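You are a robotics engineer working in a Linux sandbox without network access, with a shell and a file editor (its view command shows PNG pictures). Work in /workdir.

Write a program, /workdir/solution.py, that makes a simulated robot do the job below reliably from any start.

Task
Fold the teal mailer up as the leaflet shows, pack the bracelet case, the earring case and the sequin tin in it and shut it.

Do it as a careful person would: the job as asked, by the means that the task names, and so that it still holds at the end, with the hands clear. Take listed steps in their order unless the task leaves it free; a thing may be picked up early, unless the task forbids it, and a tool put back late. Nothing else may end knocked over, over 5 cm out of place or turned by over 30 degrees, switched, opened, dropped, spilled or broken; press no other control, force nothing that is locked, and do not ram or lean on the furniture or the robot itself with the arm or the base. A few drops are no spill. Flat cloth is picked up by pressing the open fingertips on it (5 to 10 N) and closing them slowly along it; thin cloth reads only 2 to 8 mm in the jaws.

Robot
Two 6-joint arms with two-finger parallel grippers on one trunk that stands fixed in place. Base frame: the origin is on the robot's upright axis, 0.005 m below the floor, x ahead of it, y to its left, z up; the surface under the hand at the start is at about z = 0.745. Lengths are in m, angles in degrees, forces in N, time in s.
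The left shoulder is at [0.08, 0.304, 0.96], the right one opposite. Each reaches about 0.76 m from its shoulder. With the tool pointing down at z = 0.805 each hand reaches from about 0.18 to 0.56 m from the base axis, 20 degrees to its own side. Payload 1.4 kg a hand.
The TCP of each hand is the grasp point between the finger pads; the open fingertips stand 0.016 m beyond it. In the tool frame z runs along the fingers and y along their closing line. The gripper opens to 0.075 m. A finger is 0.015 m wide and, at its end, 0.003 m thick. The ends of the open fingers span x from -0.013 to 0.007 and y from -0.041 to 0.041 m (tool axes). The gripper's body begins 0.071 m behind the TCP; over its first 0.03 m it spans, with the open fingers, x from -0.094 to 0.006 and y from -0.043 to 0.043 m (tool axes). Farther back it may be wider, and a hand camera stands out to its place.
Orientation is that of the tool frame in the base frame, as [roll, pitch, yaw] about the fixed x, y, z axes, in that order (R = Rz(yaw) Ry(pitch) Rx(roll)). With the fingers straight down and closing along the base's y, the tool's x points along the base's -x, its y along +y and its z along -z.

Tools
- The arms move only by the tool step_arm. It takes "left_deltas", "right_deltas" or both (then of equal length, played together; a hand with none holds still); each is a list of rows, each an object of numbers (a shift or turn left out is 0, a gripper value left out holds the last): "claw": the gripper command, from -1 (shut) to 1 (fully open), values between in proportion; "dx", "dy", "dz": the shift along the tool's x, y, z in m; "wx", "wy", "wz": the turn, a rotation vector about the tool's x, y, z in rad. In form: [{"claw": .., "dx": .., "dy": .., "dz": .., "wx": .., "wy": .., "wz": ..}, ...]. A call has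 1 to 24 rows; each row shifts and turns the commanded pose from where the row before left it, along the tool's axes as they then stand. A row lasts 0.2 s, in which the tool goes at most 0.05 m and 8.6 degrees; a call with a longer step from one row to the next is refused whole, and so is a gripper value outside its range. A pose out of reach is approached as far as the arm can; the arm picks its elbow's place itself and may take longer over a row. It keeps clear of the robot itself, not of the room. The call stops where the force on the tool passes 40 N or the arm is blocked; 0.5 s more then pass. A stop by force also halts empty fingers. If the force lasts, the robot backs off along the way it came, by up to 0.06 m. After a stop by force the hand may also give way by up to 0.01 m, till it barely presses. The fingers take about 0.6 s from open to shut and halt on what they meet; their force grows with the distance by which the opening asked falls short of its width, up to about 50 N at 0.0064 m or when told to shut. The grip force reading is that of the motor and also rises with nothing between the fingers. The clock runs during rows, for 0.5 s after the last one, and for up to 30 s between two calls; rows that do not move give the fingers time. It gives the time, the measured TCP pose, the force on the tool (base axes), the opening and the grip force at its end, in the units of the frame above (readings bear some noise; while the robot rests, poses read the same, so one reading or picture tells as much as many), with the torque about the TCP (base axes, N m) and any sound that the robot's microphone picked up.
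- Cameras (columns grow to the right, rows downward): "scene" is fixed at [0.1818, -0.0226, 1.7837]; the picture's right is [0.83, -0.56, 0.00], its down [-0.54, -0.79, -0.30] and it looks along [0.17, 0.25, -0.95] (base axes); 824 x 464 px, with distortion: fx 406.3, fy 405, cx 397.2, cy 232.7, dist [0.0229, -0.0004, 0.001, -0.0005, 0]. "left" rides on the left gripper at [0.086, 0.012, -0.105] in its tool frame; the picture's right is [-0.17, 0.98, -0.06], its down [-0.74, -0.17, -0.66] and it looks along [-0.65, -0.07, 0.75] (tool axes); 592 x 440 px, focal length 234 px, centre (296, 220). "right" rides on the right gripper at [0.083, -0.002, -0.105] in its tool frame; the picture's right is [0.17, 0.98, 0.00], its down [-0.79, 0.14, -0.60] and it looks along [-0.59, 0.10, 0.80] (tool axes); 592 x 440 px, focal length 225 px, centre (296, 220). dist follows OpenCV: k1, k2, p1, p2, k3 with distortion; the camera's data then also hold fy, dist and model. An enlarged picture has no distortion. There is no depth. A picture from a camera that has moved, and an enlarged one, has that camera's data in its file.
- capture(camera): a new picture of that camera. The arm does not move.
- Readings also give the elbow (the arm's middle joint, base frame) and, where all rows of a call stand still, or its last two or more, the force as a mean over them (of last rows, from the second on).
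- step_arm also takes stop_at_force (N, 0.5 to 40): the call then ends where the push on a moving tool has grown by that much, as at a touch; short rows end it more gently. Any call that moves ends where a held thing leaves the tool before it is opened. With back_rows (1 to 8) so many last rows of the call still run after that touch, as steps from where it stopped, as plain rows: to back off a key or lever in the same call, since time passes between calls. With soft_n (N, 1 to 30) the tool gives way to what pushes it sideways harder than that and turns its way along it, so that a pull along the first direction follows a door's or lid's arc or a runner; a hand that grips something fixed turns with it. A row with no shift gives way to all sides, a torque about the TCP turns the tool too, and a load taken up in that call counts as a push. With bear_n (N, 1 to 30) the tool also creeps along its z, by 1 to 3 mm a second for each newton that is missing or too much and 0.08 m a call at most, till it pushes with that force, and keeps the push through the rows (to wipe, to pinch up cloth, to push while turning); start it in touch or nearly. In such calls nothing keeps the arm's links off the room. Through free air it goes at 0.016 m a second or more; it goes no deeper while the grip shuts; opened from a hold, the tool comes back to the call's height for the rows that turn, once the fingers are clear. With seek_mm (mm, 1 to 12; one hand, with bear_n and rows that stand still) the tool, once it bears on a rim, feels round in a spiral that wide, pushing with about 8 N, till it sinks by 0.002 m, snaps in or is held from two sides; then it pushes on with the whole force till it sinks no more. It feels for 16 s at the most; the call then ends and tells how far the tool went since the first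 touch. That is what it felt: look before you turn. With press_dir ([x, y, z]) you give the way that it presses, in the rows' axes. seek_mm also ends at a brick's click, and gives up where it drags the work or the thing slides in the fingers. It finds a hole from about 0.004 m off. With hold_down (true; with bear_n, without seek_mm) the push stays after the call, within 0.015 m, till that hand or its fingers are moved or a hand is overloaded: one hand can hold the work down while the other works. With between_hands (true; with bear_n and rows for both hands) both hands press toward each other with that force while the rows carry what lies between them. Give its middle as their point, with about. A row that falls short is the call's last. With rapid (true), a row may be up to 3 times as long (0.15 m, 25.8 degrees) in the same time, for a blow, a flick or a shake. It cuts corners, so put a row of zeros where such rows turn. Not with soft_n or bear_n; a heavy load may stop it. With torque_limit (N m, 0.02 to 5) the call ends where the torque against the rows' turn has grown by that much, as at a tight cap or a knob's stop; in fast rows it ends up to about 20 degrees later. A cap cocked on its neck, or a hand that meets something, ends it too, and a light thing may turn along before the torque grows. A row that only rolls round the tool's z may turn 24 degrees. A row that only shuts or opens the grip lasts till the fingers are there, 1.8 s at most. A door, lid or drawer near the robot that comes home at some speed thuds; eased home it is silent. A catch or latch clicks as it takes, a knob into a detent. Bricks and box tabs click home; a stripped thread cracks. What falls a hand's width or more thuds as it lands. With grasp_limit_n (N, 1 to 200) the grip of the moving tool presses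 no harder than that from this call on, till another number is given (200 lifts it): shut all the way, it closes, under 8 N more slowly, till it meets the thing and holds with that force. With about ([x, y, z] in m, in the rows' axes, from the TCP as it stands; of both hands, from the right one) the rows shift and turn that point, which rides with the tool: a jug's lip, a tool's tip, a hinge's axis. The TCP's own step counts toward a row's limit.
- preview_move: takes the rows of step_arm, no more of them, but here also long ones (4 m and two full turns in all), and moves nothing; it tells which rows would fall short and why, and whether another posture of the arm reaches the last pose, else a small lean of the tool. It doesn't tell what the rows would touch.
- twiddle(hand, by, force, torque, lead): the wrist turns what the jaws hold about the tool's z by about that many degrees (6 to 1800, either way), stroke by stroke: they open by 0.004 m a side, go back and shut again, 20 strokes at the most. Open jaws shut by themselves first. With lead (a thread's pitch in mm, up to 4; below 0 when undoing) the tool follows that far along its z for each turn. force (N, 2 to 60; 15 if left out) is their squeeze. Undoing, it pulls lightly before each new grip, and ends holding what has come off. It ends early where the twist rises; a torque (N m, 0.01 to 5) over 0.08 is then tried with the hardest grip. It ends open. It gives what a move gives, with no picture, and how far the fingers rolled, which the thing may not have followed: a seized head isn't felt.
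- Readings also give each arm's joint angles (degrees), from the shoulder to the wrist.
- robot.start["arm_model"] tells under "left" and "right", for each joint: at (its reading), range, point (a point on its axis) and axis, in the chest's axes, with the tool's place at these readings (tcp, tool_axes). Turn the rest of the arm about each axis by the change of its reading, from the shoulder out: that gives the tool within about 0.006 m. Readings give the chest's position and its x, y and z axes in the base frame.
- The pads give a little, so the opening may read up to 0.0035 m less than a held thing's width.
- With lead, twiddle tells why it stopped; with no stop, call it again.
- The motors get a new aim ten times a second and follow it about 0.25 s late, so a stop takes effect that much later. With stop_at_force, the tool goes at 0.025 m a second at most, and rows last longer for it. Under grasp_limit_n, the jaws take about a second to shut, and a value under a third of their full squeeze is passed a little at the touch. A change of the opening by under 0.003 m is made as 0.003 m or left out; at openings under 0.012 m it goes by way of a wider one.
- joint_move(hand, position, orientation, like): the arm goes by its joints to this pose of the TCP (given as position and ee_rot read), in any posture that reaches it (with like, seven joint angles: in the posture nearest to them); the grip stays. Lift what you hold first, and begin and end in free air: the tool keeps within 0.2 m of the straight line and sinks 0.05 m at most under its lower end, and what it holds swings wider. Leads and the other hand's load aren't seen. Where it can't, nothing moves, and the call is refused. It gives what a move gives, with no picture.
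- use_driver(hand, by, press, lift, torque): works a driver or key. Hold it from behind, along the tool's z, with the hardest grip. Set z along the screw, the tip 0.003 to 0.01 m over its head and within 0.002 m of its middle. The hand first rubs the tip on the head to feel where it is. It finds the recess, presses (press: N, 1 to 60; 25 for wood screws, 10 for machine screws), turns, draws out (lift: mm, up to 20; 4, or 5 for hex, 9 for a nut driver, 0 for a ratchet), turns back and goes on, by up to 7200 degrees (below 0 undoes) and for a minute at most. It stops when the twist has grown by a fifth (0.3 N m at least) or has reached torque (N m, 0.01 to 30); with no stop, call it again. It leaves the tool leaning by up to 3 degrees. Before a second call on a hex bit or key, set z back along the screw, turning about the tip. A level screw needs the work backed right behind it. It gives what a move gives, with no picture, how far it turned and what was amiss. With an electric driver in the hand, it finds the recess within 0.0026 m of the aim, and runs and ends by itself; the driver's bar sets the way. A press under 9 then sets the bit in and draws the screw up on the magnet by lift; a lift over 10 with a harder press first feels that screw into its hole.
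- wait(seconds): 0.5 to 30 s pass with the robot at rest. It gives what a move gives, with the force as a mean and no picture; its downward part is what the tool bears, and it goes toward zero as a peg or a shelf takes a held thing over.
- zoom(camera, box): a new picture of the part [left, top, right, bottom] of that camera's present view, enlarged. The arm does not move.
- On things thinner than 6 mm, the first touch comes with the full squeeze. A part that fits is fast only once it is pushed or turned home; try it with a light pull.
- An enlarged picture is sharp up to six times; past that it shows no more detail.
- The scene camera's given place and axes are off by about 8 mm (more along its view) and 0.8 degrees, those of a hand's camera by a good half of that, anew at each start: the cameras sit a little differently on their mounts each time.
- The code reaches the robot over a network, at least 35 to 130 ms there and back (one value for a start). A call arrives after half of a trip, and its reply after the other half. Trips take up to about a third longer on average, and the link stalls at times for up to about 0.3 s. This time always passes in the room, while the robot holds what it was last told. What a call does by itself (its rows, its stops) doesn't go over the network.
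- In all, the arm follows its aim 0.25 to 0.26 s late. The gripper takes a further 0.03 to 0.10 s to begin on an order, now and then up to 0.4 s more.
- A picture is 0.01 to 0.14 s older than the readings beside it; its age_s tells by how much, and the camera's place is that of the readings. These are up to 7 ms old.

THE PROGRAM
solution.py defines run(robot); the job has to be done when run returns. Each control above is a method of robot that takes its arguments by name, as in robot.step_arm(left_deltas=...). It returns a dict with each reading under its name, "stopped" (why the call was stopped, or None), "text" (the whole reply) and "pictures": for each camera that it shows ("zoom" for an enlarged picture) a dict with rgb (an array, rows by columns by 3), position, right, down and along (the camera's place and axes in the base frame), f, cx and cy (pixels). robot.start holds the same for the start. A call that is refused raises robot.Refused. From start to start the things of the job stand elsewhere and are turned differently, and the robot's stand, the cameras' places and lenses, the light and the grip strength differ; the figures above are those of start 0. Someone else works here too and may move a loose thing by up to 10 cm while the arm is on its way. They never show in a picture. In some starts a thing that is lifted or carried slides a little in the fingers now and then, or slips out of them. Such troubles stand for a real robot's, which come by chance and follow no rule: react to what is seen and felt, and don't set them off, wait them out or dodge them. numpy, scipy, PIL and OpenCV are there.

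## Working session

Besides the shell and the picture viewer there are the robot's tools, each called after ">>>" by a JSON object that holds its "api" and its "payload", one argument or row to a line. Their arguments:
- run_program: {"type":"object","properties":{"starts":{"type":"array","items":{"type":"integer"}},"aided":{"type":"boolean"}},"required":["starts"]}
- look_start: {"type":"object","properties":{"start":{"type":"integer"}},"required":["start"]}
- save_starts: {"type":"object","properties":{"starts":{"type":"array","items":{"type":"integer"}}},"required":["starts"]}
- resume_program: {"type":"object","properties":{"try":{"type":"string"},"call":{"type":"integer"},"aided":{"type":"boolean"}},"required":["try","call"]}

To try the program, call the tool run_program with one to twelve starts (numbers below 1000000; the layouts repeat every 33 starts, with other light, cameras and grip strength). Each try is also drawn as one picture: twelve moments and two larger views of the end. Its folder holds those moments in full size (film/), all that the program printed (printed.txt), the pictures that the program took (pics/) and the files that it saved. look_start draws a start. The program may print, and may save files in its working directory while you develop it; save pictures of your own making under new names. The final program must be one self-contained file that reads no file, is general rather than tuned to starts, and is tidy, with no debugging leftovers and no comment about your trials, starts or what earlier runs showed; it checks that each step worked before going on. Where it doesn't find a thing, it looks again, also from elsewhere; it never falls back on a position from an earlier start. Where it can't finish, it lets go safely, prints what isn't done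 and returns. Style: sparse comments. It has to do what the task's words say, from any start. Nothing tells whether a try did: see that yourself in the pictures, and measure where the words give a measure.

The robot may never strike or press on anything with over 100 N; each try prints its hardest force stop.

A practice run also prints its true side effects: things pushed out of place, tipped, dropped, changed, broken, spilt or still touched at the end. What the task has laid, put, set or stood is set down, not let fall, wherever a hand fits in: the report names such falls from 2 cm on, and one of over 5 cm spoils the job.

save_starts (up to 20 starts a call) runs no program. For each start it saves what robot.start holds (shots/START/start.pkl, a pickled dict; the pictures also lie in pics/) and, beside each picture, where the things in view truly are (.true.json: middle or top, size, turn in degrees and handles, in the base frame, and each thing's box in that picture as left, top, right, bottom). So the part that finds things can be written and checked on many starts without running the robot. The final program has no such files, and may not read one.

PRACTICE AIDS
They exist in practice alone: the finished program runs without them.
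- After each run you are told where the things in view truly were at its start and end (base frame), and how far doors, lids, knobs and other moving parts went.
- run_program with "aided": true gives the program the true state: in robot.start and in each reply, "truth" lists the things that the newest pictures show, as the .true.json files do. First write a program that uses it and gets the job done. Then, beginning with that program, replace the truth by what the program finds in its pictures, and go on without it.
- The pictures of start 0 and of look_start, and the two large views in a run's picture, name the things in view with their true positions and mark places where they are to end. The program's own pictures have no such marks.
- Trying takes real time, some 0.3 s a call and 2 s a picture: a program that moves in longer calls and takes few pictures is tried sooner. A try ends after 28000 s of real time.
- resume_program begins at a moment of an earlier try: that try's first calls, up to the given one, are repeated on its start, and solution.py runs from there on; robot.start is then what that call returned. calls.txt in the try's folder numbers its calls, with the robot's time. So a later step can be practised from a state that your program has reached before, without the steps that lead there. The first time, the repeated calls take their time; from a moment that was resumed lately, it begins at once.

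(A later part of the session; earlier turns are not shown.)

```bash
cd /workdir && wc src/*.py && cat src/a_arm.py
```

```text
  400  2040 16716 src/a_arm.py
  109   580  4505 src/b_model.py
  303  2063 16008 src/c_sight.py
  363  1928 17725 src/d_plan.py
  725  4005 38102 src/e_job.py
 1900 10616 93056 total
"""Fold a roll-end mailer, pack three things in it and shut it. Lengths are in mm, angles in degrees."""
from contextlib import suppress
from functools import partial
from itertools import product

import cv2
import numpy as np
from scipy.optimize import least_squares
from scipy.spatial import cKDTree
from scipy.spatial.transform import Rotation

METRE = 1000.0
X, Y, Z = np.eye(3)
SIGN = {"left": -1, "right": 1}


class Trouble(Exception):
    """A step did not work."""


class Slipped(Trouble):
    """What the jaws held has left them."""


# ---------------------------------------------------------------- geometry

def sin(degrees):
    return np.sin(np.radians(degrees))


def cos(degrees):
    return np.cos(np.radians(degrees))


def length(vectors):
    return np.linalg.norm(vectors, axis=-1)


def unit(vectors):
    vectors = np.asarray(vectors, float)
    return vectors / np.maximum(length(vectors)[..., None], 1e-12)


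def heading(vector):
    return np.degrees(np.arctan2(vector[1], vector[0]))


def wrap(degrees):
    return (degrees + 180) % 360 - 180


def spin(vector):
    return cv2.Rodrigues(np.asarray(vector, float))[0]


def turn(axis, degrees):
    """Rotation matrices about one axis, for one angle or an array of them."""
    x, y, z = axis
    cross = np.array([[0, -z, y], [z, 0, -x], [-y, x, 0]])
    degrees = np.asarray(degrees, float)[..., None, None]
    return np.eye(3) + sin(degrees) * cross + (1 - cos(degrees)) * (cross @ cross)


def rotvec(matrix):
    return Rotation.from_matrix(matrix).as_rotvec()


def frame(rotation=np.eye(3), origin=(0, 0, 0)):
    pose = np.zeros(np.broadcast_shapes(np.shape(rotation)[:-2], np.shape(origin)[:-1]) + (4, 4))
    pose[..., :3, :3], pose[..., :3, 3], pose[..., 3, 3] = rotation, origin, 1
    return pose


def invert(pose):
    return frame(pose[:3, :3].T, -pose[:3, :3].T @ pose[:3, 3])


def carry(pose, points):
    points = np.asarray(points, float)
    if points.ndim == 1:
        return pose[..., :3, :3] @ points + pose[..., :3, 3]
    return points @ np.swapaxes(pose[..., :3, :3], -1, -2) + pose[..., None, :3, 3]


def about(point, rotation):
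    return frame(rotation, point - rotation @ point)


def moved(pose, x=0.0, y=0.0, z=0.0):
    return frame(origin=(x, y, z)) @ pose


def level(x, y, yaw, z=0.0):
    return frame(turn(Z, yaw), np.stack(np.broadcast_arrays(x, y, z), -1))


def place_of(pose):
    return np.r_[pose[:2, 3], heading(pose[:, 0])]


def nudge(change):
    """A small change of pose, given as a shift and a turn."""
    return frame(spin(np.radians(change[3:])), change[:3])


def backed(pose, distance):
    return pose @ frame(origin=-distance * Z)


def blend(a, b, share):
    step = rotvec(a[:3, :3].T @ b[:3, :3]) * share
    return frame(a[:3, :3] @ spin(step), a[:3, 3] + (b[:3, 3] - a[:3, 3]) * share)


def apart(a, b):
    """Distance and angle between two poses."""
    angle = length(rotvec(a[:3, :3].T @ b[:3, :3]))
    return np.array([length(a[:3, 3] - b[:3, 3]), np.degrees(angle)])


def attitude(camera_side, lean_x=0.0, lean_y=0.0):
    """Fingers down, camera toward that heading, wrist leaning toward x and y."""
    return spin(np.radians([-lean_y, lean_x, 0.0])) @ turn(Z, camera_side) @ turn(X, 180)


def straddle(point, rotation, gap, toward):
    """The pose with one fingertip at the point and the other one on the given side of it."""
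    jaws = rotation[:, 1]
    return frame(rotation, point + jaws * np.sign(jaws @ toward) * gap / 2)


def placed(axes, poses):
    """Poses of a hand, given in axes that may be mirrored."""
    return axes @ poses @ np.diag([1, np.sign(np.linalg.det(axes).sum()), 1, 1])


def camera_pose(picture):
    axes = np.c_[picture["right"], picture["down"], picture["along"]]
    return frame(spin(rotvec(axes)), METRE * np.array(picture["position"]))


# --------------------------------------------------------------------- arm

JOINTS = [0, 1, 3, 4, 5, 6]
TIP = frame(origin=(-1, 0, 16))
OPEN, NARROW = 75.0, 3.0
WRIST, WRIST_LINK = np.array([-43.0, 0, -182]), 74.0
PLAY = np.array([0.28, 0.7, 0.65, 0.5, 0.48, 0.4])
STIFFNESS = np.radians([80, 80, 85, 14, 11, 11]) * METRE
LEAD = np.array([6, 6, 6, 14, 14, 8])
# Balls as x, y, z and radius: those that the robot keeps off its body, then the hand's real shape.
GUARD = np.array([[-4, 36, -20, 40], [-4, -36, -20, 40], [-7, 48, -72, 44], [-7, -48, -72, 44],
                  [-80, 49, -79, 43], [-80, -49, -79, 43], [-52, 0, -135, 61], [-44, 0, -217, 55],
                  [89, 5, -137, 38]])
FINGER = np.array([[0, 2, -4, 5], [-3, 3, -15, 8], [-8, 5, -28, 12], [-4, 9, -45, 12], [-28, 8, -45, 12],
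                   [-6, 14, -68, 17], [-35, 14, -65, 16], [-58, 14, -66, 16], [-82, 14, -73, 16]])
PALM = np.array([[-15, 28, -92, 21], [-15, -28, -92, 21], [-75, 28, -92, 21], [-75, -28, -92, 21],
                 [-44, 0, -122, 38], [-44, 0, -178, 55], [98, 5, -131, 27], [25, 0, -135, 14], [55, 0, -135, 14]])
RADII = np.r_[FINGER[:, 3], FINGER[:, 3], PALM[:, 3], 42, 55, [42] * 4, [45] * 3]


class Arm:
    """Kinematics of one arm, as read from its motors and as it truly stands."""

    def __init__(self, name, start):
        model = start["arm_model"][name]
        chest = np.array(start["chest position"])
        self.name, self.sign = name, SIGN[name]
        self.home = np.array(model["at"])[JOINTS]
        self.limits = np.array(model["range"], float)[JOINTS] + [3, -3]
        self.limits[2, 0] = 22
        self.points = METRE * (np.array(model["point"])[JOINTS] + chest)
        self.axes = unit(np.array(model["axis"])[JOINTS])
        self.tool = frame(spin(rotvec(np.array(model["tool_axes"]).T)), METRE * (model["tcp"] + chest))
        self.home_shape = self.shape(self.tool @ TIP)
        self.sense = np.sign(self.shape(self.chain(self.home + 0.5)[0] @ TIP) - self.home_shape)
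        self.offset = np.zeros(6)
        self.sag = np.array([0, -1.43, 0, -1.15, 0, 0]) / METRE
        read = Rotation.from_euler("xyz", start[name + "_ee_rot"], degrees=True).as_matrix()
        read = frame(read, METRE * np.array(start[name + "_position"]))
        self.eye = invert(read @ TIP) @ camera_pose(start["pictures"][name])
        self.q, self.goal = self.home.copy(), self.home.copy()
        self.slack, self.load = np.zeros(6), np.zeros(9)
        self.command, self.gap = self.tool.copy(), OPEN

    def chain(self, q):
        """The TCP's pose and each joint's point and axis."""
        pose, points, axes = frame(origin=np.zeros(q.shape[:-1] + (3,))), [], []
        for i, (point, axis) in enumerate(zip(self.points, self.axes)):
            points.append(carry(pose, point))
            axes.append(pose[..., :3, :3] @ axis)
            pose = pose @ about(point, turn(axis, q[..., i] - self.home[i]))
        return pose @ self.tool, np.stack(points, -2), np.stack(axes, -2)

    def tip(self, q=None):
        """The true pose of the point between the fingertips."""
        q = self.q if q is None else q
        _, points, axes = self.chain(q)
        lever = points[..., 5:, :] - points
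        droop = self.sag * (axes[..., 0] * lever[..., 1] - axes[..., 1] * lever[..., 0])
        return self.chain(q + self.offset + droop)[0] @ TIP

    def balls(self, q, gap):
        """The middles of the balls that stand for the whole arm."""
        pose, points, axes = self.chain(q + self.offset)
        finger = FINGER[:, :3] + gap / 2 * Y
        hand = carry(pose @ TIP, np.vstack([finger, finger * [1, -1, 1], PALM[:, :3]]))
        shoulder, elbow, wrist = (points[..., i:i + 1, :] for i in (1, 2, 3))
        outward = axes[..., 4:5, :] * np.sign(self.axes[4] @ (self.points[4] - self.points[0]))
        motor = carry(pose @ TIP, [WRIST]) + 55 * outward
        share = np.arange(5)[:, None] / 4
        return np.concatenate([hand, motor, wrist + share * (elbow - wrist),
                               elbow + share[1:4] * (shoulder - elbow)], -2)

    def bearing(self, point):
        return heading(point - self.points[0])

    def shape(self, poses):
        """The six angles that the arm's links make for these fingertip poses."""
        upper, fore = length(np.diff(self.points[1:4], axis=0))
        reach = carry(poses, WRIST) - self.points[0]
        base = np.arctan2(reach[..., 1], reach[..., 0])
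        out = np.stack([np.cos(base), np.sin(base), 0 * base], -1)
        aside = np.cross(Z, out)
        x, y, z = np.moveaxis(poses[..., :3, :3], -1, 0)
        pitch = np.arctan2((z * out).sum(-1), -z[..., 2])
        shoulder = self.points[1] - self.points[0]
        ahead = (reach * out).sum(-1) - length(shoulder[:2]) - WRIST_LINK * np.sin(pitch)
        above = reach[..., 2] - shoulder[2] + WRIST_LINK * np.cos(pitch)
        elbow = np.arccos(np.clip((ahead ** 2 + above ** 2 - upper ** 2 - fore ** 2) / (2 * upper * fore), -1, 1))
        rise = np.arctan2(above, ahead) + np.arctan2(fore * np.sin(elbow), upper + fore * np.cos(elbow))
        x, y, z = ((axis * aside).sum(-1) for axis in (x, y, z))
        angles = [base, rise, elbow, rise - elbow - pitch, np.arcsin(z.clip(-1, 1)), np.arctan2(x, y)]
        return np.degrees(np.stack(angles, -1))

    def inverse(self, poses):
        return self.home + self.sense * (self.shape(poses) - self.home_shape) - self.offset

    def eased(self, pose):
        """The pose, leant about the fingertips as far as it takes to bring it within reach."""
        aside = unit(np.cross(Z, pose[:3, 3] - self.points[0]))
        leans = np.arange(-20, 21)
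        poses = frame(turn(aside, leans) @ pose[:3, :3], pose[:3, 3])
        return poses[np.argmax(np.minimum(self.ease(poses), 0) - np.abs(leans) / 4)]

    def solve(self, pose):
        """Joint readings at which the fingertips truly have this pose, or nearly so at a joint's end."""
        if self.ease(pose) < 0:
            pose = self.eased(pose)
            if self.ease(pose) < -8:
                raise Trouble(f"the {self.name} hand cannot reach {pose[:3, 3].round().tolist()}")
        q = wanted = self.inverse(pose)
        for _ in range(2):
            q = q + wanted - self.inverse(self.tip(q))
        return np.clip(q, *self.limits.T)

    def ease(self, poses):
        """How far poses stay from the joints' ends (degrees) and from the robot's body (mm)."""
        q = self.inverse(poses)
        joints = np.minimum(q - self.limits[:, 0], self.limits[:, 1] - q).min(-1)
        x, y, z = np.moveaxis(carry(poses, GUARD[:, :3]), -1, 0)
        beam = length(np.maximum(np.stack([x - 140, np.abs(z - 823) - 25, np.abs(y) - 420], -1), 0))
        mount = np.hypot(np.maximum(np.hypot(x - 60, np.abs(y) - 300) - 40, 0), np.maximum(z - 970, 0))
        room = np.minimum(np.minimum(beam, mount), np.hypot(x, y)) - GUARD[:, 3]
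        return np.minimum(joints, room.min(-1) - 8)

    def order(self, q, load):
        """The pose to command so that the soft joints settle at q.

        The load is the force to exert, followed by a learnt lead for each joint.
        """
        self.slack = np.clip(self.slack + (q - self.goal) / 0.12, -1, 1)
        self.goal, self.load = q, load
        now, points, axes = self.chain(q)
        torque = np.cross(axes, (now @ TIP)[:3, 3] - points) @ load[:3]
        aim = q + PLAY * self.slack + torque / STIFFNESS + load[3:]
        margin = np.array([2.5, 2.5, 6, 2.5, 2.5, 2.5])
        return self.chain(np.clip(aim, self.limits[:, 0] - margin, self.limits[:, 1] + margin))[0]

    def row(self, pose, gap):
        step = invert(self.command) @ pose
        self.command, self.gap = pose, gap
        values = np.r_[step[:3, 3] / METRE, rotvec(step[:3, :3]), np.clip(2 * gap / OPEN - 1, -1, 1)]
        return dict(zip(("dx", "dy", "dz", "wx", "wy", "wz", "claw"), values.round(8).tolist()))


class Path:
    """Planned rows of one arm, each as joint readings, load and opening. Its aims are given in some axes."""

    def __init__(self, arm, axes=np.eye(4)):
        self.arm, self.axes, self.rows = arm, axes, []
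        self.q, self.load, self.gap = arm.goal, arm.load, arm.gap

    @property
    def pose(self):
        return placed(invert(self.axes), self.arm.tip(self.q))

    def add(self, postures, force=None, gap=None, relax=False):
        load = np.zeros(9) if relax else self.load.copy()
        if force is not None:
            load[:3] = self.axes[:3, :3] @ force
        gap = self.gap if gap is None else gap
        for i, q in enumerate(postures, 1):
            self.rows.append((q, self.load + (load - self.load) * i / len(postures), gap))
        self.q, self.load, self.gap = postures[-1], load, gap
        return self

    def line(self, pose, step=20, rows=1, **options):
        begin = self.pose
        count = max(rows, int(np.ceil(max(apart(begin, pose) / [step, 7.5]))))
        poses = [placed(self.axes, blend(begin, pose, i / count)) for i in range(1, count + 1)]
        return self.add([self.arm.solve(pose) for pose in poses], **options)

    def shift(self, x=0.0, y=0.0, z=0.0, **options):
        return self.line(moved(self.pose, x, y, z), **options)

    def back(self, distance, **options):
        return self.line(backed(self.pose, distance), **options)

    def stay(self, rows=1, **options):
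        return self.add([self.q] * rows, **options)

    def jaws(self, gap):
        """Stand still till the jaws have this opening or meet something."""
        return self.stay().stay(2, gap=gap)

    def unload(self, rows=3):
        """Stop pushing, where the hand has really got to."""
        return self.add(list(np.linspace(self.q, self.arm.q, rows + 1)[1:]), relax=True)

    def swing(self, end, gap=None):
        """Go by the joints, through free air."""
        marks = self.arm.tip(np.linspace(self.q, end, 7))
        spans = np.array([apart(a, b) for a, b in zip(marks, marks[1:])]) / [32, 6.8]
        count = max(1, int(np.ceil(6 * spans.max())))
        return self.add(list(np.linspace(self.q, end, count + 1)[1:]), gap=gap, relax=True)


class Body:
    """Both arms, and the calls that move them."""

    def __init__(self, robot):
        self.robot = robot
        self.arms = {name: Arm(name, robot.start) for name in SIGN}
        self.left, self.right = self.arms["left"], self.arms["right"]
        self.reply = robot.start
        self.clicked = False
        self.settle(self.left)
        self.settle(self.right)

    def other(self, arm):
        return self.left if arm is self.right else self.right

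    def opening(self, arm):
        return METRE * self.reply[arm.name + "_finger_gap"]

    def note(self, reply):
        self.reply = reply
        self.clicked |= "click" in reply["text"]
        for name, arm in self.arms.items():
            arm.q = np.array(reply[name + "_joint angles"])[JOINTS]

    def settle(self, arm):
        """Make the commanded pose known again: it becomes the present one."""
        pose = arm.chain(arm.q)[0]
        angles = Rotation.from_matrix(pose[:3, :3]).as_euler("xyz", degrees=True)
        with suppress(self.robot.Refused):
            self.note(self.robot.joint_move(hand=arm.name, position=(pose[:3, 3] / METRE).tolist(),
                                            orientation=angles.tolist()))
        arm.command, arm.goal = pose, arm.q.copy()
        arm.slack, arm.load = np.zeros(6), np.zeros(9)

    def play(self, path, **options):
        arm, rows = path.arm, []
        for q, load, gap in path.rows:
            begin, end = arm.command, arm.order(q, load)
            parts = int(max(apart(begin, end) / [49, 8.5])) + 1
            rows += [arm.row(blend(begin, end, k / parts), gap) for k in range(1, parts + 1)]
        for first in range(0, len(rows), 24):
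            try:
                self.note(self.robot.step_arm(**{arm.name + "_deltas": rows[first:first + 24]}, **options))
                fault = self.reply["stopped"] or "out of reach" in self.reply["text"] and "an arm fell short"
            except self.robot.Refused as refusal:
                fault = str(refusal)
            if fault:
                self.settle(self.left)
                self.settle(self.right)
                raise (Slipped if "left the tool" in fault else Trouble)(fault)

    def steer(self, path, within=3.0, tries=2, gain=0.8, **options):
        """Play the path, then lead each joint by what it lags behind. Gives the distance still missing."""
        arm = path.arm
        for _ in range(tries):
            self.play(path, **options)
            arm.load = np.r_[arm.load[:3], np.clip(arm.load[3:] + gain * (arm.goal - arm.q), -LEAD, LEAD)]
            miss = apart(arm.tip(), arm.tip(arm.goal))[0]
            if miss < within:
                break
            path = Path(arm).stay()
        return miss
```

```bash
cd /workdir && cat src/d_plan.py
```

```text
# ---------------------------------------------------------------- watching

TABLE = 745
HOME = (410, 110, -90)
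FLAT = np.r_[15, 15, 3, np.full(len(HINGES), 0.01)]
DRIFT = np.r_[8, 8, 3, np.full(len(HINGES), 4.0)]


class Watcher(Body):
    """What the robot knows of the mailer, the things and the room.

    Work on one side of the mailer is described in axes in which that side is the right one.
    """

    def __init__(self, robot):
        super().__init__(robot)
        self.scene = robot.start["pictures"]["scene"]
        self.greys = {name: grey_of(picture) for name, picture in robot.start["pictures"].items()}
        self.scene_error = np.eye(4)
        self.box, self.room = level(*HOME, TABLE), None
        self.angles, self.doubt, self.drift = dict.fromkeys(HINGES, 0.0), FLAT.copy(), DRIFT.copy()
        self.things, self.side, self.right_limit = {}, "right", -300

    @property
    def mirror(self):
        return np.diag([SIGN[self.side], 1.0, 1, 1])

    @property
    def axes(self):
        return self.box @ self.mirror

    def part(self, name):
        return name if name in PANELS else f"{self.side} {name.replace('_', ' ')}"

    def angle(self, name):
        return self.angles[self.part(name)]

    def spot(self, name, u, v, outside=0.0, **angles):
        """Where a point of the blank, so far off its outer face, gets to with these hinge angles."""
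        poses = fold(self.angles | {self.part(hinge): angle for hinge, angle in angles.items()})
        return carry(self.mirror @ poses[NAMES.index(self.part(name))] @ self.mirror, [u, v, -outside])

    def expect(self, doubt, **angles):
        for name, angle in angles.items():
            self.angles[self.part(name)] = angle
            self.doubt[3 + HINGES.index(self.part(name))] = doubt

    def fix(self, **angles):
        """Note creases that can no longer move."""
        self.expect(0.1, **angles)
        self.drift[[3 + HINGES.index(self.part(name)) for name in angles]] = 0.1

    def robot_balls(self, margin):
        return np.vstack([MOUNTS] + [np.c_[arm.balls(arm.q, self.opening(arm)), RADII + margin]
                                     for arm in self.arms.values()])

    def hand_view(self, arm, doubt=(0.5, 0.15)):
        picture = self.robot.capture(camera=arm.name)["pictures"][arm.name]
        return View(picture, arm.tip() @ arm.eye, doubt, self.greys[arm.name], self.robot_balls(2))

    def scene_view(self, points=None, doubt=(2, 0.15)):
        """A picture from the scene camera, enlarged round the points if any are given."""
        if points is None:
            picture = self.robot.capture(camera="scene")["pictures"]["scene"]
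        else:
            pixels = project(self.scene, carry(invert(self.scene_error @ camera_pose(self.scene)), points))
            size = np.array(self.scene["rgb"].shape[1::-1])
            box = np.r_[np.clip(pixels.min(0) - 25, 0, size - 80), np.clip(pixels.max(0) + 25, 80, size)]
            picture = self.robot.zoom(camera="scene", box=box.astype(int).tolist())["pictures"]["zoom"]
        return View(picture, self.scene_error @ camera_pose(picture), doubt, self.greys["scene"],
                    self.robot_balls(4 + doubt[0]))

    def look(self, *arms, unsure=(), around=0):
        """Find the mailer's pose and folds anew, trusting the first hand's camera the most.

        For hinges that may stand at any angle, the hands first get out of the scene camera's way.
        """
        views = [self.hand_view(arm, doubt) for arm, doubt in zip(arms, [(0.5, 0.15), (1.5, 0.4)])]
        if unsure:
            self.stand_clear(*arms)
        area = carry(self.box, skin(self.angles))[:, None] + around * COMPASS[::3]
        views.append(self.scene_view(area.reshape(-1, 3)))
        fit = self.explain(views, unsure, 90 if around else 40)
        if fit.share < 0.3:
            raise Trouble("the mailer is not where it was")
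        self.box, self.angles, self.doubt = fit.box, fit.angles, fit.doubt
        return fit

    def explain(self, views, unsure, span):
        doubt = np.hypot(self.doubt, self.drift)
        best = Fit(views, self.box, self.angles, doubt)
        rough = find_mailer(views[-1], self.box, self.angles, place_of(self.box)[2] + np.arange(-span, span + 1, 5))
        if rough is not None and np.any(apart(rough, best.box) > [8, 5]):
            best = max(best, Fit(views, rough, self.angles, doubt), key=lambda fit: fit.score)
        for hinge in map(self.part, unsure):
            doubt[3 + HINGES.index(hinge)] = 10
            others = [angle for angle in range(-15, 111, 25) if abs(angle - best.angles[hinge]) > 10]
            rivals = [Fit(views, best.box, best.angles | {hinge: angle}, doubt) for angle in others]
            best = max(best, *rivals, key=lambda fit: fit.score - abs(fit.angles[hinge] - self.angles[hinge]) / 10)
        return best


# ---------------------------------------------------------------- planning

HAND = slice(2 * len(FINGER) + len(PALM))
LINKS = slice(HAND.stop, None)
LEGS = np.linspace(0, 1, 11)
HAUL = 4


def lack(room, wanted):
    return np.maximum(wanted - room, 0) ** 2


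def clearance(tree, points, radii=0):
    return np.minimum(tree.query(points, distance_upper_bound=100)[0], 100) - radii


def spacing(balls, others):
    """The free room round each ball of one arm up to the other arm."""
    return (length(balls[..., None, :] - others[..., None, :, :]) - RADII).min(-1) - RADII


class Planner(Watcher):
    """Free ways for the arms, and places for the mailer at which they can work on it."""

    def __init__(self, robot):
        super().__init__(robot)
        self.chance = np.random.default_rng(0)

    def path(self, arm):
        return Path(arm, self.axes)

    def hazard(self, arm, postures, card, bulk):
        other = self.other(arm)
        balls = arm.balls(postures, max(arm.gap, 40))
        radii = RADII + bulk * (RADII == RADII[0])
        room = np.min([clearance(card, balls, radii), clearance(self.room.obstacles, balls, radii),
                       balls[..., 2] - radii - self.box[2, 3], balls[..., 1] - radii - self.right_limit + 100,
                       spacing(balls, other.balls(other.goal, other.gap))], 0)
        return lack(room, 32).max(-1) + 10 * lack(arm.ease(arm.tip(postures)), 3)

    def travel(self, arm, pose, gap=None, bulk=0):
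        """Take the hand to a pose in the base frame, round whatever is in the way."""
        end = arm.solve(pose)
        card = cKDTree(carry(self.box, skin(self.angles)))
        route = np.linspace(arm.goal, end, 4)
        lifted = [[arm.goal, *(arm.inverse(moved(stop, z=lift)) for stop in (arm.tip(arm.goal), pose)), end]
                  for lift in (40, 80, 130)]
        routes = np.array([route, *lifted])
        for spread in (25, 20, 15, 10, 6, 4, 0):
            routes[:, 1:3] = np.clip(routes[:, 1:3], *arm.limits.T)
            postures = np.linspace(routes[:, :-1], routes[:, 1:], 7, axis=2).reshape(len(routes), -1, 6)
            steps = length(np.diff(arm.balls(postures, OPEN), axis=1)).max(-1)
            hazard = self.hazard(arm, postures, card, bulk)
            route = routes[np.argmin((steps * (20 + hazard[:, 1:] + hazard[:, :-1])).sum(1))]
            if hazard[0].max() <= hazard[0, [0, -1]].max() + 1 and spread == 25:
                break
            scatter = self.chance.normal(size=(40, 4, 6)) * self.chance.random((40, 4, 1)) * [[0], [1], [1], [0]]
            routes = np.array([route, *(route + spread * scatter)])
        self.play(Path(arm).swing(route[1]).swing(route[2], gap).swing(end))

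    def rest(self, arm):
        point = np.array([290, 560 if arm is self.left else max(self.right_limit, -450), self.box[2, 3] + 235])
        return frame(attitude(arm.bearing(point) + 180), point)

    def park(self, arm):
        if apart(arm.tip(arm.goal), self.rest(arm))[0] > 20:
            self.travel(arm, self.rest(arm))

    def stand_clear(self, *first):
        for arm in dict.fromkeys([*first, self.left, self.right]):
            self.park(arm)

    def crowding(self, boxes):
        """What speaks against the mailer lying at these poses."""
        close = lack(clearance(self.room.obstacles, carry(boxes, skin(self.angles)[::2])), 20).sum(-1) / 25
        return close + lack(self.room.depth(carry(boxes, OUTLINES[0])), 5).max(-1) / 60

    def strain(self, plan, boxes):
        """How near to its limits a plan takes the arms, with the mailer at these poses."""
        eases = [arm.ease(boxes[..., None, :, :] @ poses).min(-1) for arm, poses in plan.items()]
        return sum(lack(ease, 5) / 2 + lack(ease, 18) / 120 for ease in eases)

    def risk(self, plan, boxes):
        """How near a plan takes the arms to the table's edge, the room, the mailer and each other."""
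        card, total, bodies = cKDTree(skin(self.angles)), 0, []
        for arm, poses in plan.items():
            tips = boxes[:, None] @ poses
            balls = arm.balls(arm.inverse(tips), 40)
            links = (balls[:, :, LINKS] - boxes[:, None, None, :3, 3]) @ boxes[:, None, :3, :3]
            total += (lack(self.room.depth(tips[..., :3, 3]), 55) * (poses[:, 2, 3] < 3)).max(1) / 15
            total += lack(clearance(self.room.obstacles, balls, RADII), 15).max((1, 2)) / 8
            total += lack(clearance(card, links, RADII[LINKS]), 6).max((1, 2)) / 12
            bodies.append(balls)
        if len(bodies) == 2:
            worker, holder = bodies[0], bodies[1][:, :1]
            total += lack(np.minimum(spacing(worker, holder), spacing(holder, worker))[..., LINKS], 15).max((1, 2)) / 12
        return total

    def grips(self):
        """The ways to take hold of the mailer, each with its plan and cost."""
        if self.angles["front"] < 14:
            ways = product(self.arms.values(), (-130, 0, 130), range(0, 360, 45))
            return [(partial(self.drag, arm, pose), {arm: np.array([pose, backed(pose, 50)])}, 2)
                    for arm, u, camera in ways for pose in [frame(attitude(camera), (u, 0, 2))]]
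        ways = product(self.arms.values(), (-45, -25, 25, 45), (0, 180), (0, -12, 12, -24, 24))
        return [(partial(self.tow, arm, way), {arm: self.front_keys(*way)},
                 abs(way[2]) / 12) for arm, *way in ways]

    def haulage(self, goal):
        """The cheapest way to bring the mailer to a place: its cost and its stages."""
        begin, grips = place_of(self.box), self.grips()
        straight = begin + np.outer(LEGS, np.r_[goal[:2] - begin[:2], wrap(goal[2] - begin[2])])
        bows = np.vstack([np.zeros(3), 35 * COMPASS[::3], 80 * COMPASS[::3]])
        routes = straight + sin(180 * LEGS)[:, None] * bows[:, None]
        boxes = level(*np.moveaxis(routes, -1, 0), self.box[2, 3])
        crowding = self.crowding(boxes)
        cost = np.maximum(np.diff(crowding), 0).sum(1) + length(bows) / 40
        strain = np.array([extra + self.strain(plan, boxes) for _, plan, extra in grips])
        choices = []
        for stages in ([slice(None)], [slice(6), slice(5, None)]):
            worst = [strain[..., stage].max(-1) for stage in stages]
            total = cost + sum(HAUL + part.min(0) for part in worst)
            best = total.argmin()
            choices.append((total[best], [partial(grips[part[:, best].argmin()][0], boxes[best, stage])
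                                          for part, stage in zip(worst, stages)]))
        return min(choices, key=lambda choice: choice[0])

    def rate(self, plan, variants, places, home):
        """The best pairs of a place and a variant: cost, place, side and arguments."""
        boxes = level(*places.T, self.box[2, 3])
        away = (length(places[:, :2] - home[:2]) / 200) ** 2 + (wrap(places[:, 2] - home[2]) / 40) ** 2
        cost = away + self.crowding(boxes)
        fair = np.argsort(cost)[:1500]
        choices = []
        for extra, self.side, *arguments in variants:
            poses = {arm: placed(self.mirror, np.array(keys)) for arm, keys in plan(*arguments).items()}
            total = extra + cost[fair] + self.strain(poses, boxes[fair])
            few = np.argsort(total)[:80]
            total = total[few] + self.risk(poses, boxes[fair[few]])
            choices += [(value, place, self.side, arguments) for value, place in zip(total, places[fair[few]])]
        return sorted(choices, key=lambda choice: choice[0])

    def station(self, plan, variants, home=HOME):
        """Choose among the variants of a step, first moving the mailer where that helps.

        A variant is its cost, its side and the plan's arguments. The plan gives each arm's key poses.
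        """
        for moves_left in (3, 2, 1, 0):
            here = place_of(self.box)
            staying, _, side, arguments = self.rate(plan, variants, here[None], home)[0]
            best, stages = staying - 2, []
            if moves_left and best > HAUL + 1:
                places = self.chance.normal(home, (50, 100, 35), (5000, 3))
                places[::2] = self.chance.uniform((280, -100, home[2] - 100), (540, 440, home[2] + 100), (2500, 3))
                if self.angles["front"] < 14:
                    places[:, 2] = here[2]
                for value, place, *_ in self.rate(plan, variants, places, home)[:36:3]:
                    extra, way = self.haulage(place) if value + HAUL < best else (np.inf, [])
                    if value + extra < best:
                        best, stages = value + extra, way
            self.side = "right" if stages else side
            self.report(staying, best, stages, arguments)
            if not stages:
                return arguments
            for stage in stages:
                stage()

    def report(self, *_):
        pass

    def approach(self, *aims):
        """Bring each hand to its pose and opening."""
        arms = [arm for arm, _, _ in aims]
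        self.park(self.other(arms[0]))
        for arm, pose, gap in aims:
            self.travel(arm, placed(self.axes, pose), gap)
        self.confirm(*arms)

    def confirm(self, *arms):
        """See that the mailer still lies as it did."""
        before = self.box
        self.look(*arms)
        if np.any(apart(before, self.box) > [15, 8]):
            raise Trouble("the mailer has moved")

    def clamp(self, path, force):
        """Play a path, shut the jaws, and make sure that they hold card."""
        self.play(path.jaws(0), grasp_limit_n=force)
        if self.opening(path.arm) > 5:
            self.play(Path(path.arm).stay(5))
        if not 1 < self.opening(path.arm) < 8:
            raise Trouble("the jaws missed the card")

    def follow(self, arm, poses, **options):
        for pose in poses:
            self.steer(self.path(arm).line(pose, **{"rows": 2} | options), tries=1)

    def press_on(self, arm, pose, force):
        self.play(self.path(arm).line(moved(pose, z=8), 10).line(pose, 3).stay().stay(4, force=-force * Z))

    def lift_off(self, arm, height=80):
        self.play(self.path(arm).unload().back(12, rows=2).shift(z=height))

    def drag(self, arm, pose, boxes, force=11):
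        """Slide the flat blank under the open fingertips."""
        self.approach((arm, moved(pose, z=50), OPEN))
        self.press_on(arm, pose, force)
        path = Path(arm)
        for before, after in zip(boxes, boxes[1:]):
            path.line(after @ pose, 12, force=force * (0.6 * unit((after - before)[:3, 3]) - Z))
        self.steer(path)
        self.play(Path(arm).line(arm.tip(), rows=3, force=-force * Z).shift(z=3, rows=3, relax=True).shift(z=60))
        self.box = boxes[-1]
        self.doubt[:3] = 15, 15, 8
        self.look(arm)

    def on_front(self, u, camera, lean, angle=None):
        """The pose in which the jaws hold the front wall by its faces."""
        slope, reach = (62, 41) if self.angles["front"] < 62 else (90, 37)
        point = turn(X, -(angle or slope)) @ [u, -reach, 0] - 61.5 * Y
        return frame(turn(X, 90 - slope) @ attitude(camera, lean), point)

    def over_front(self, *way):
        return backed(self.on_front(*way, self.angles["front"]), 50)

    def front_keys(self, *way):
        return np.array([self.on_front(*way), self.on_front(*way, self.angles["front"]), self.over_front(*way)])

    def around_front(self, *way):
        """The pose from which the jaws close on the front wall, and the room that it takes up between them."""
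        wall = self.angles["front"]
        slope = 62 if wall < 62 else 90
        slack = 22 * sin(slope - wall)
        return moved(self.on_front(*way, wall), 0, -sin(slope) * slack / 2, 1.5 - cos(slope) * slack / 2), slack

    def take_front(self, arm, *way):
        around, slack = self.around_front(*way)
        self.steer(self.path(arm).line(backed(around, 34), 12), within=1.5)
        self.play(self.path(arm).line(around, 7))
        self.clamp(self.path(arm).stay(gap=slack + 3).line(self.on_front(*way), rows=5, gap=0), 30)

    def leave_front(self, arm, *way):
        path = self.path(arm).unload(2).line(self.around_front(*way)[0], rows=4, gap=32)
        self.play(path.stay().back(50), grasp_limit_n=200)

    def tow(self, arm, way, boxes):
        """Slide the mailer by its front wall."""
        self.approach((arm, self.over_front(*way), 32))
        self.take_front(arm, *way)
        held, path = moved(self.on_front(*way), z=1), Path(arm)
        for before, after in zip(boxes, boxes[1:]):
            path.line(after @ held, 12, rows=1 + int(apart(before, after)[1] / 4))
        try:
            self.steer(path)
        finally:
            self.box = level(*place_of(arm.tip() @ invert(held)), self.box[2, 3])
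            self.doubt[:3] = 12, 12, 6
        self.leave_front(arm, *way)
        self.look(arm)
```

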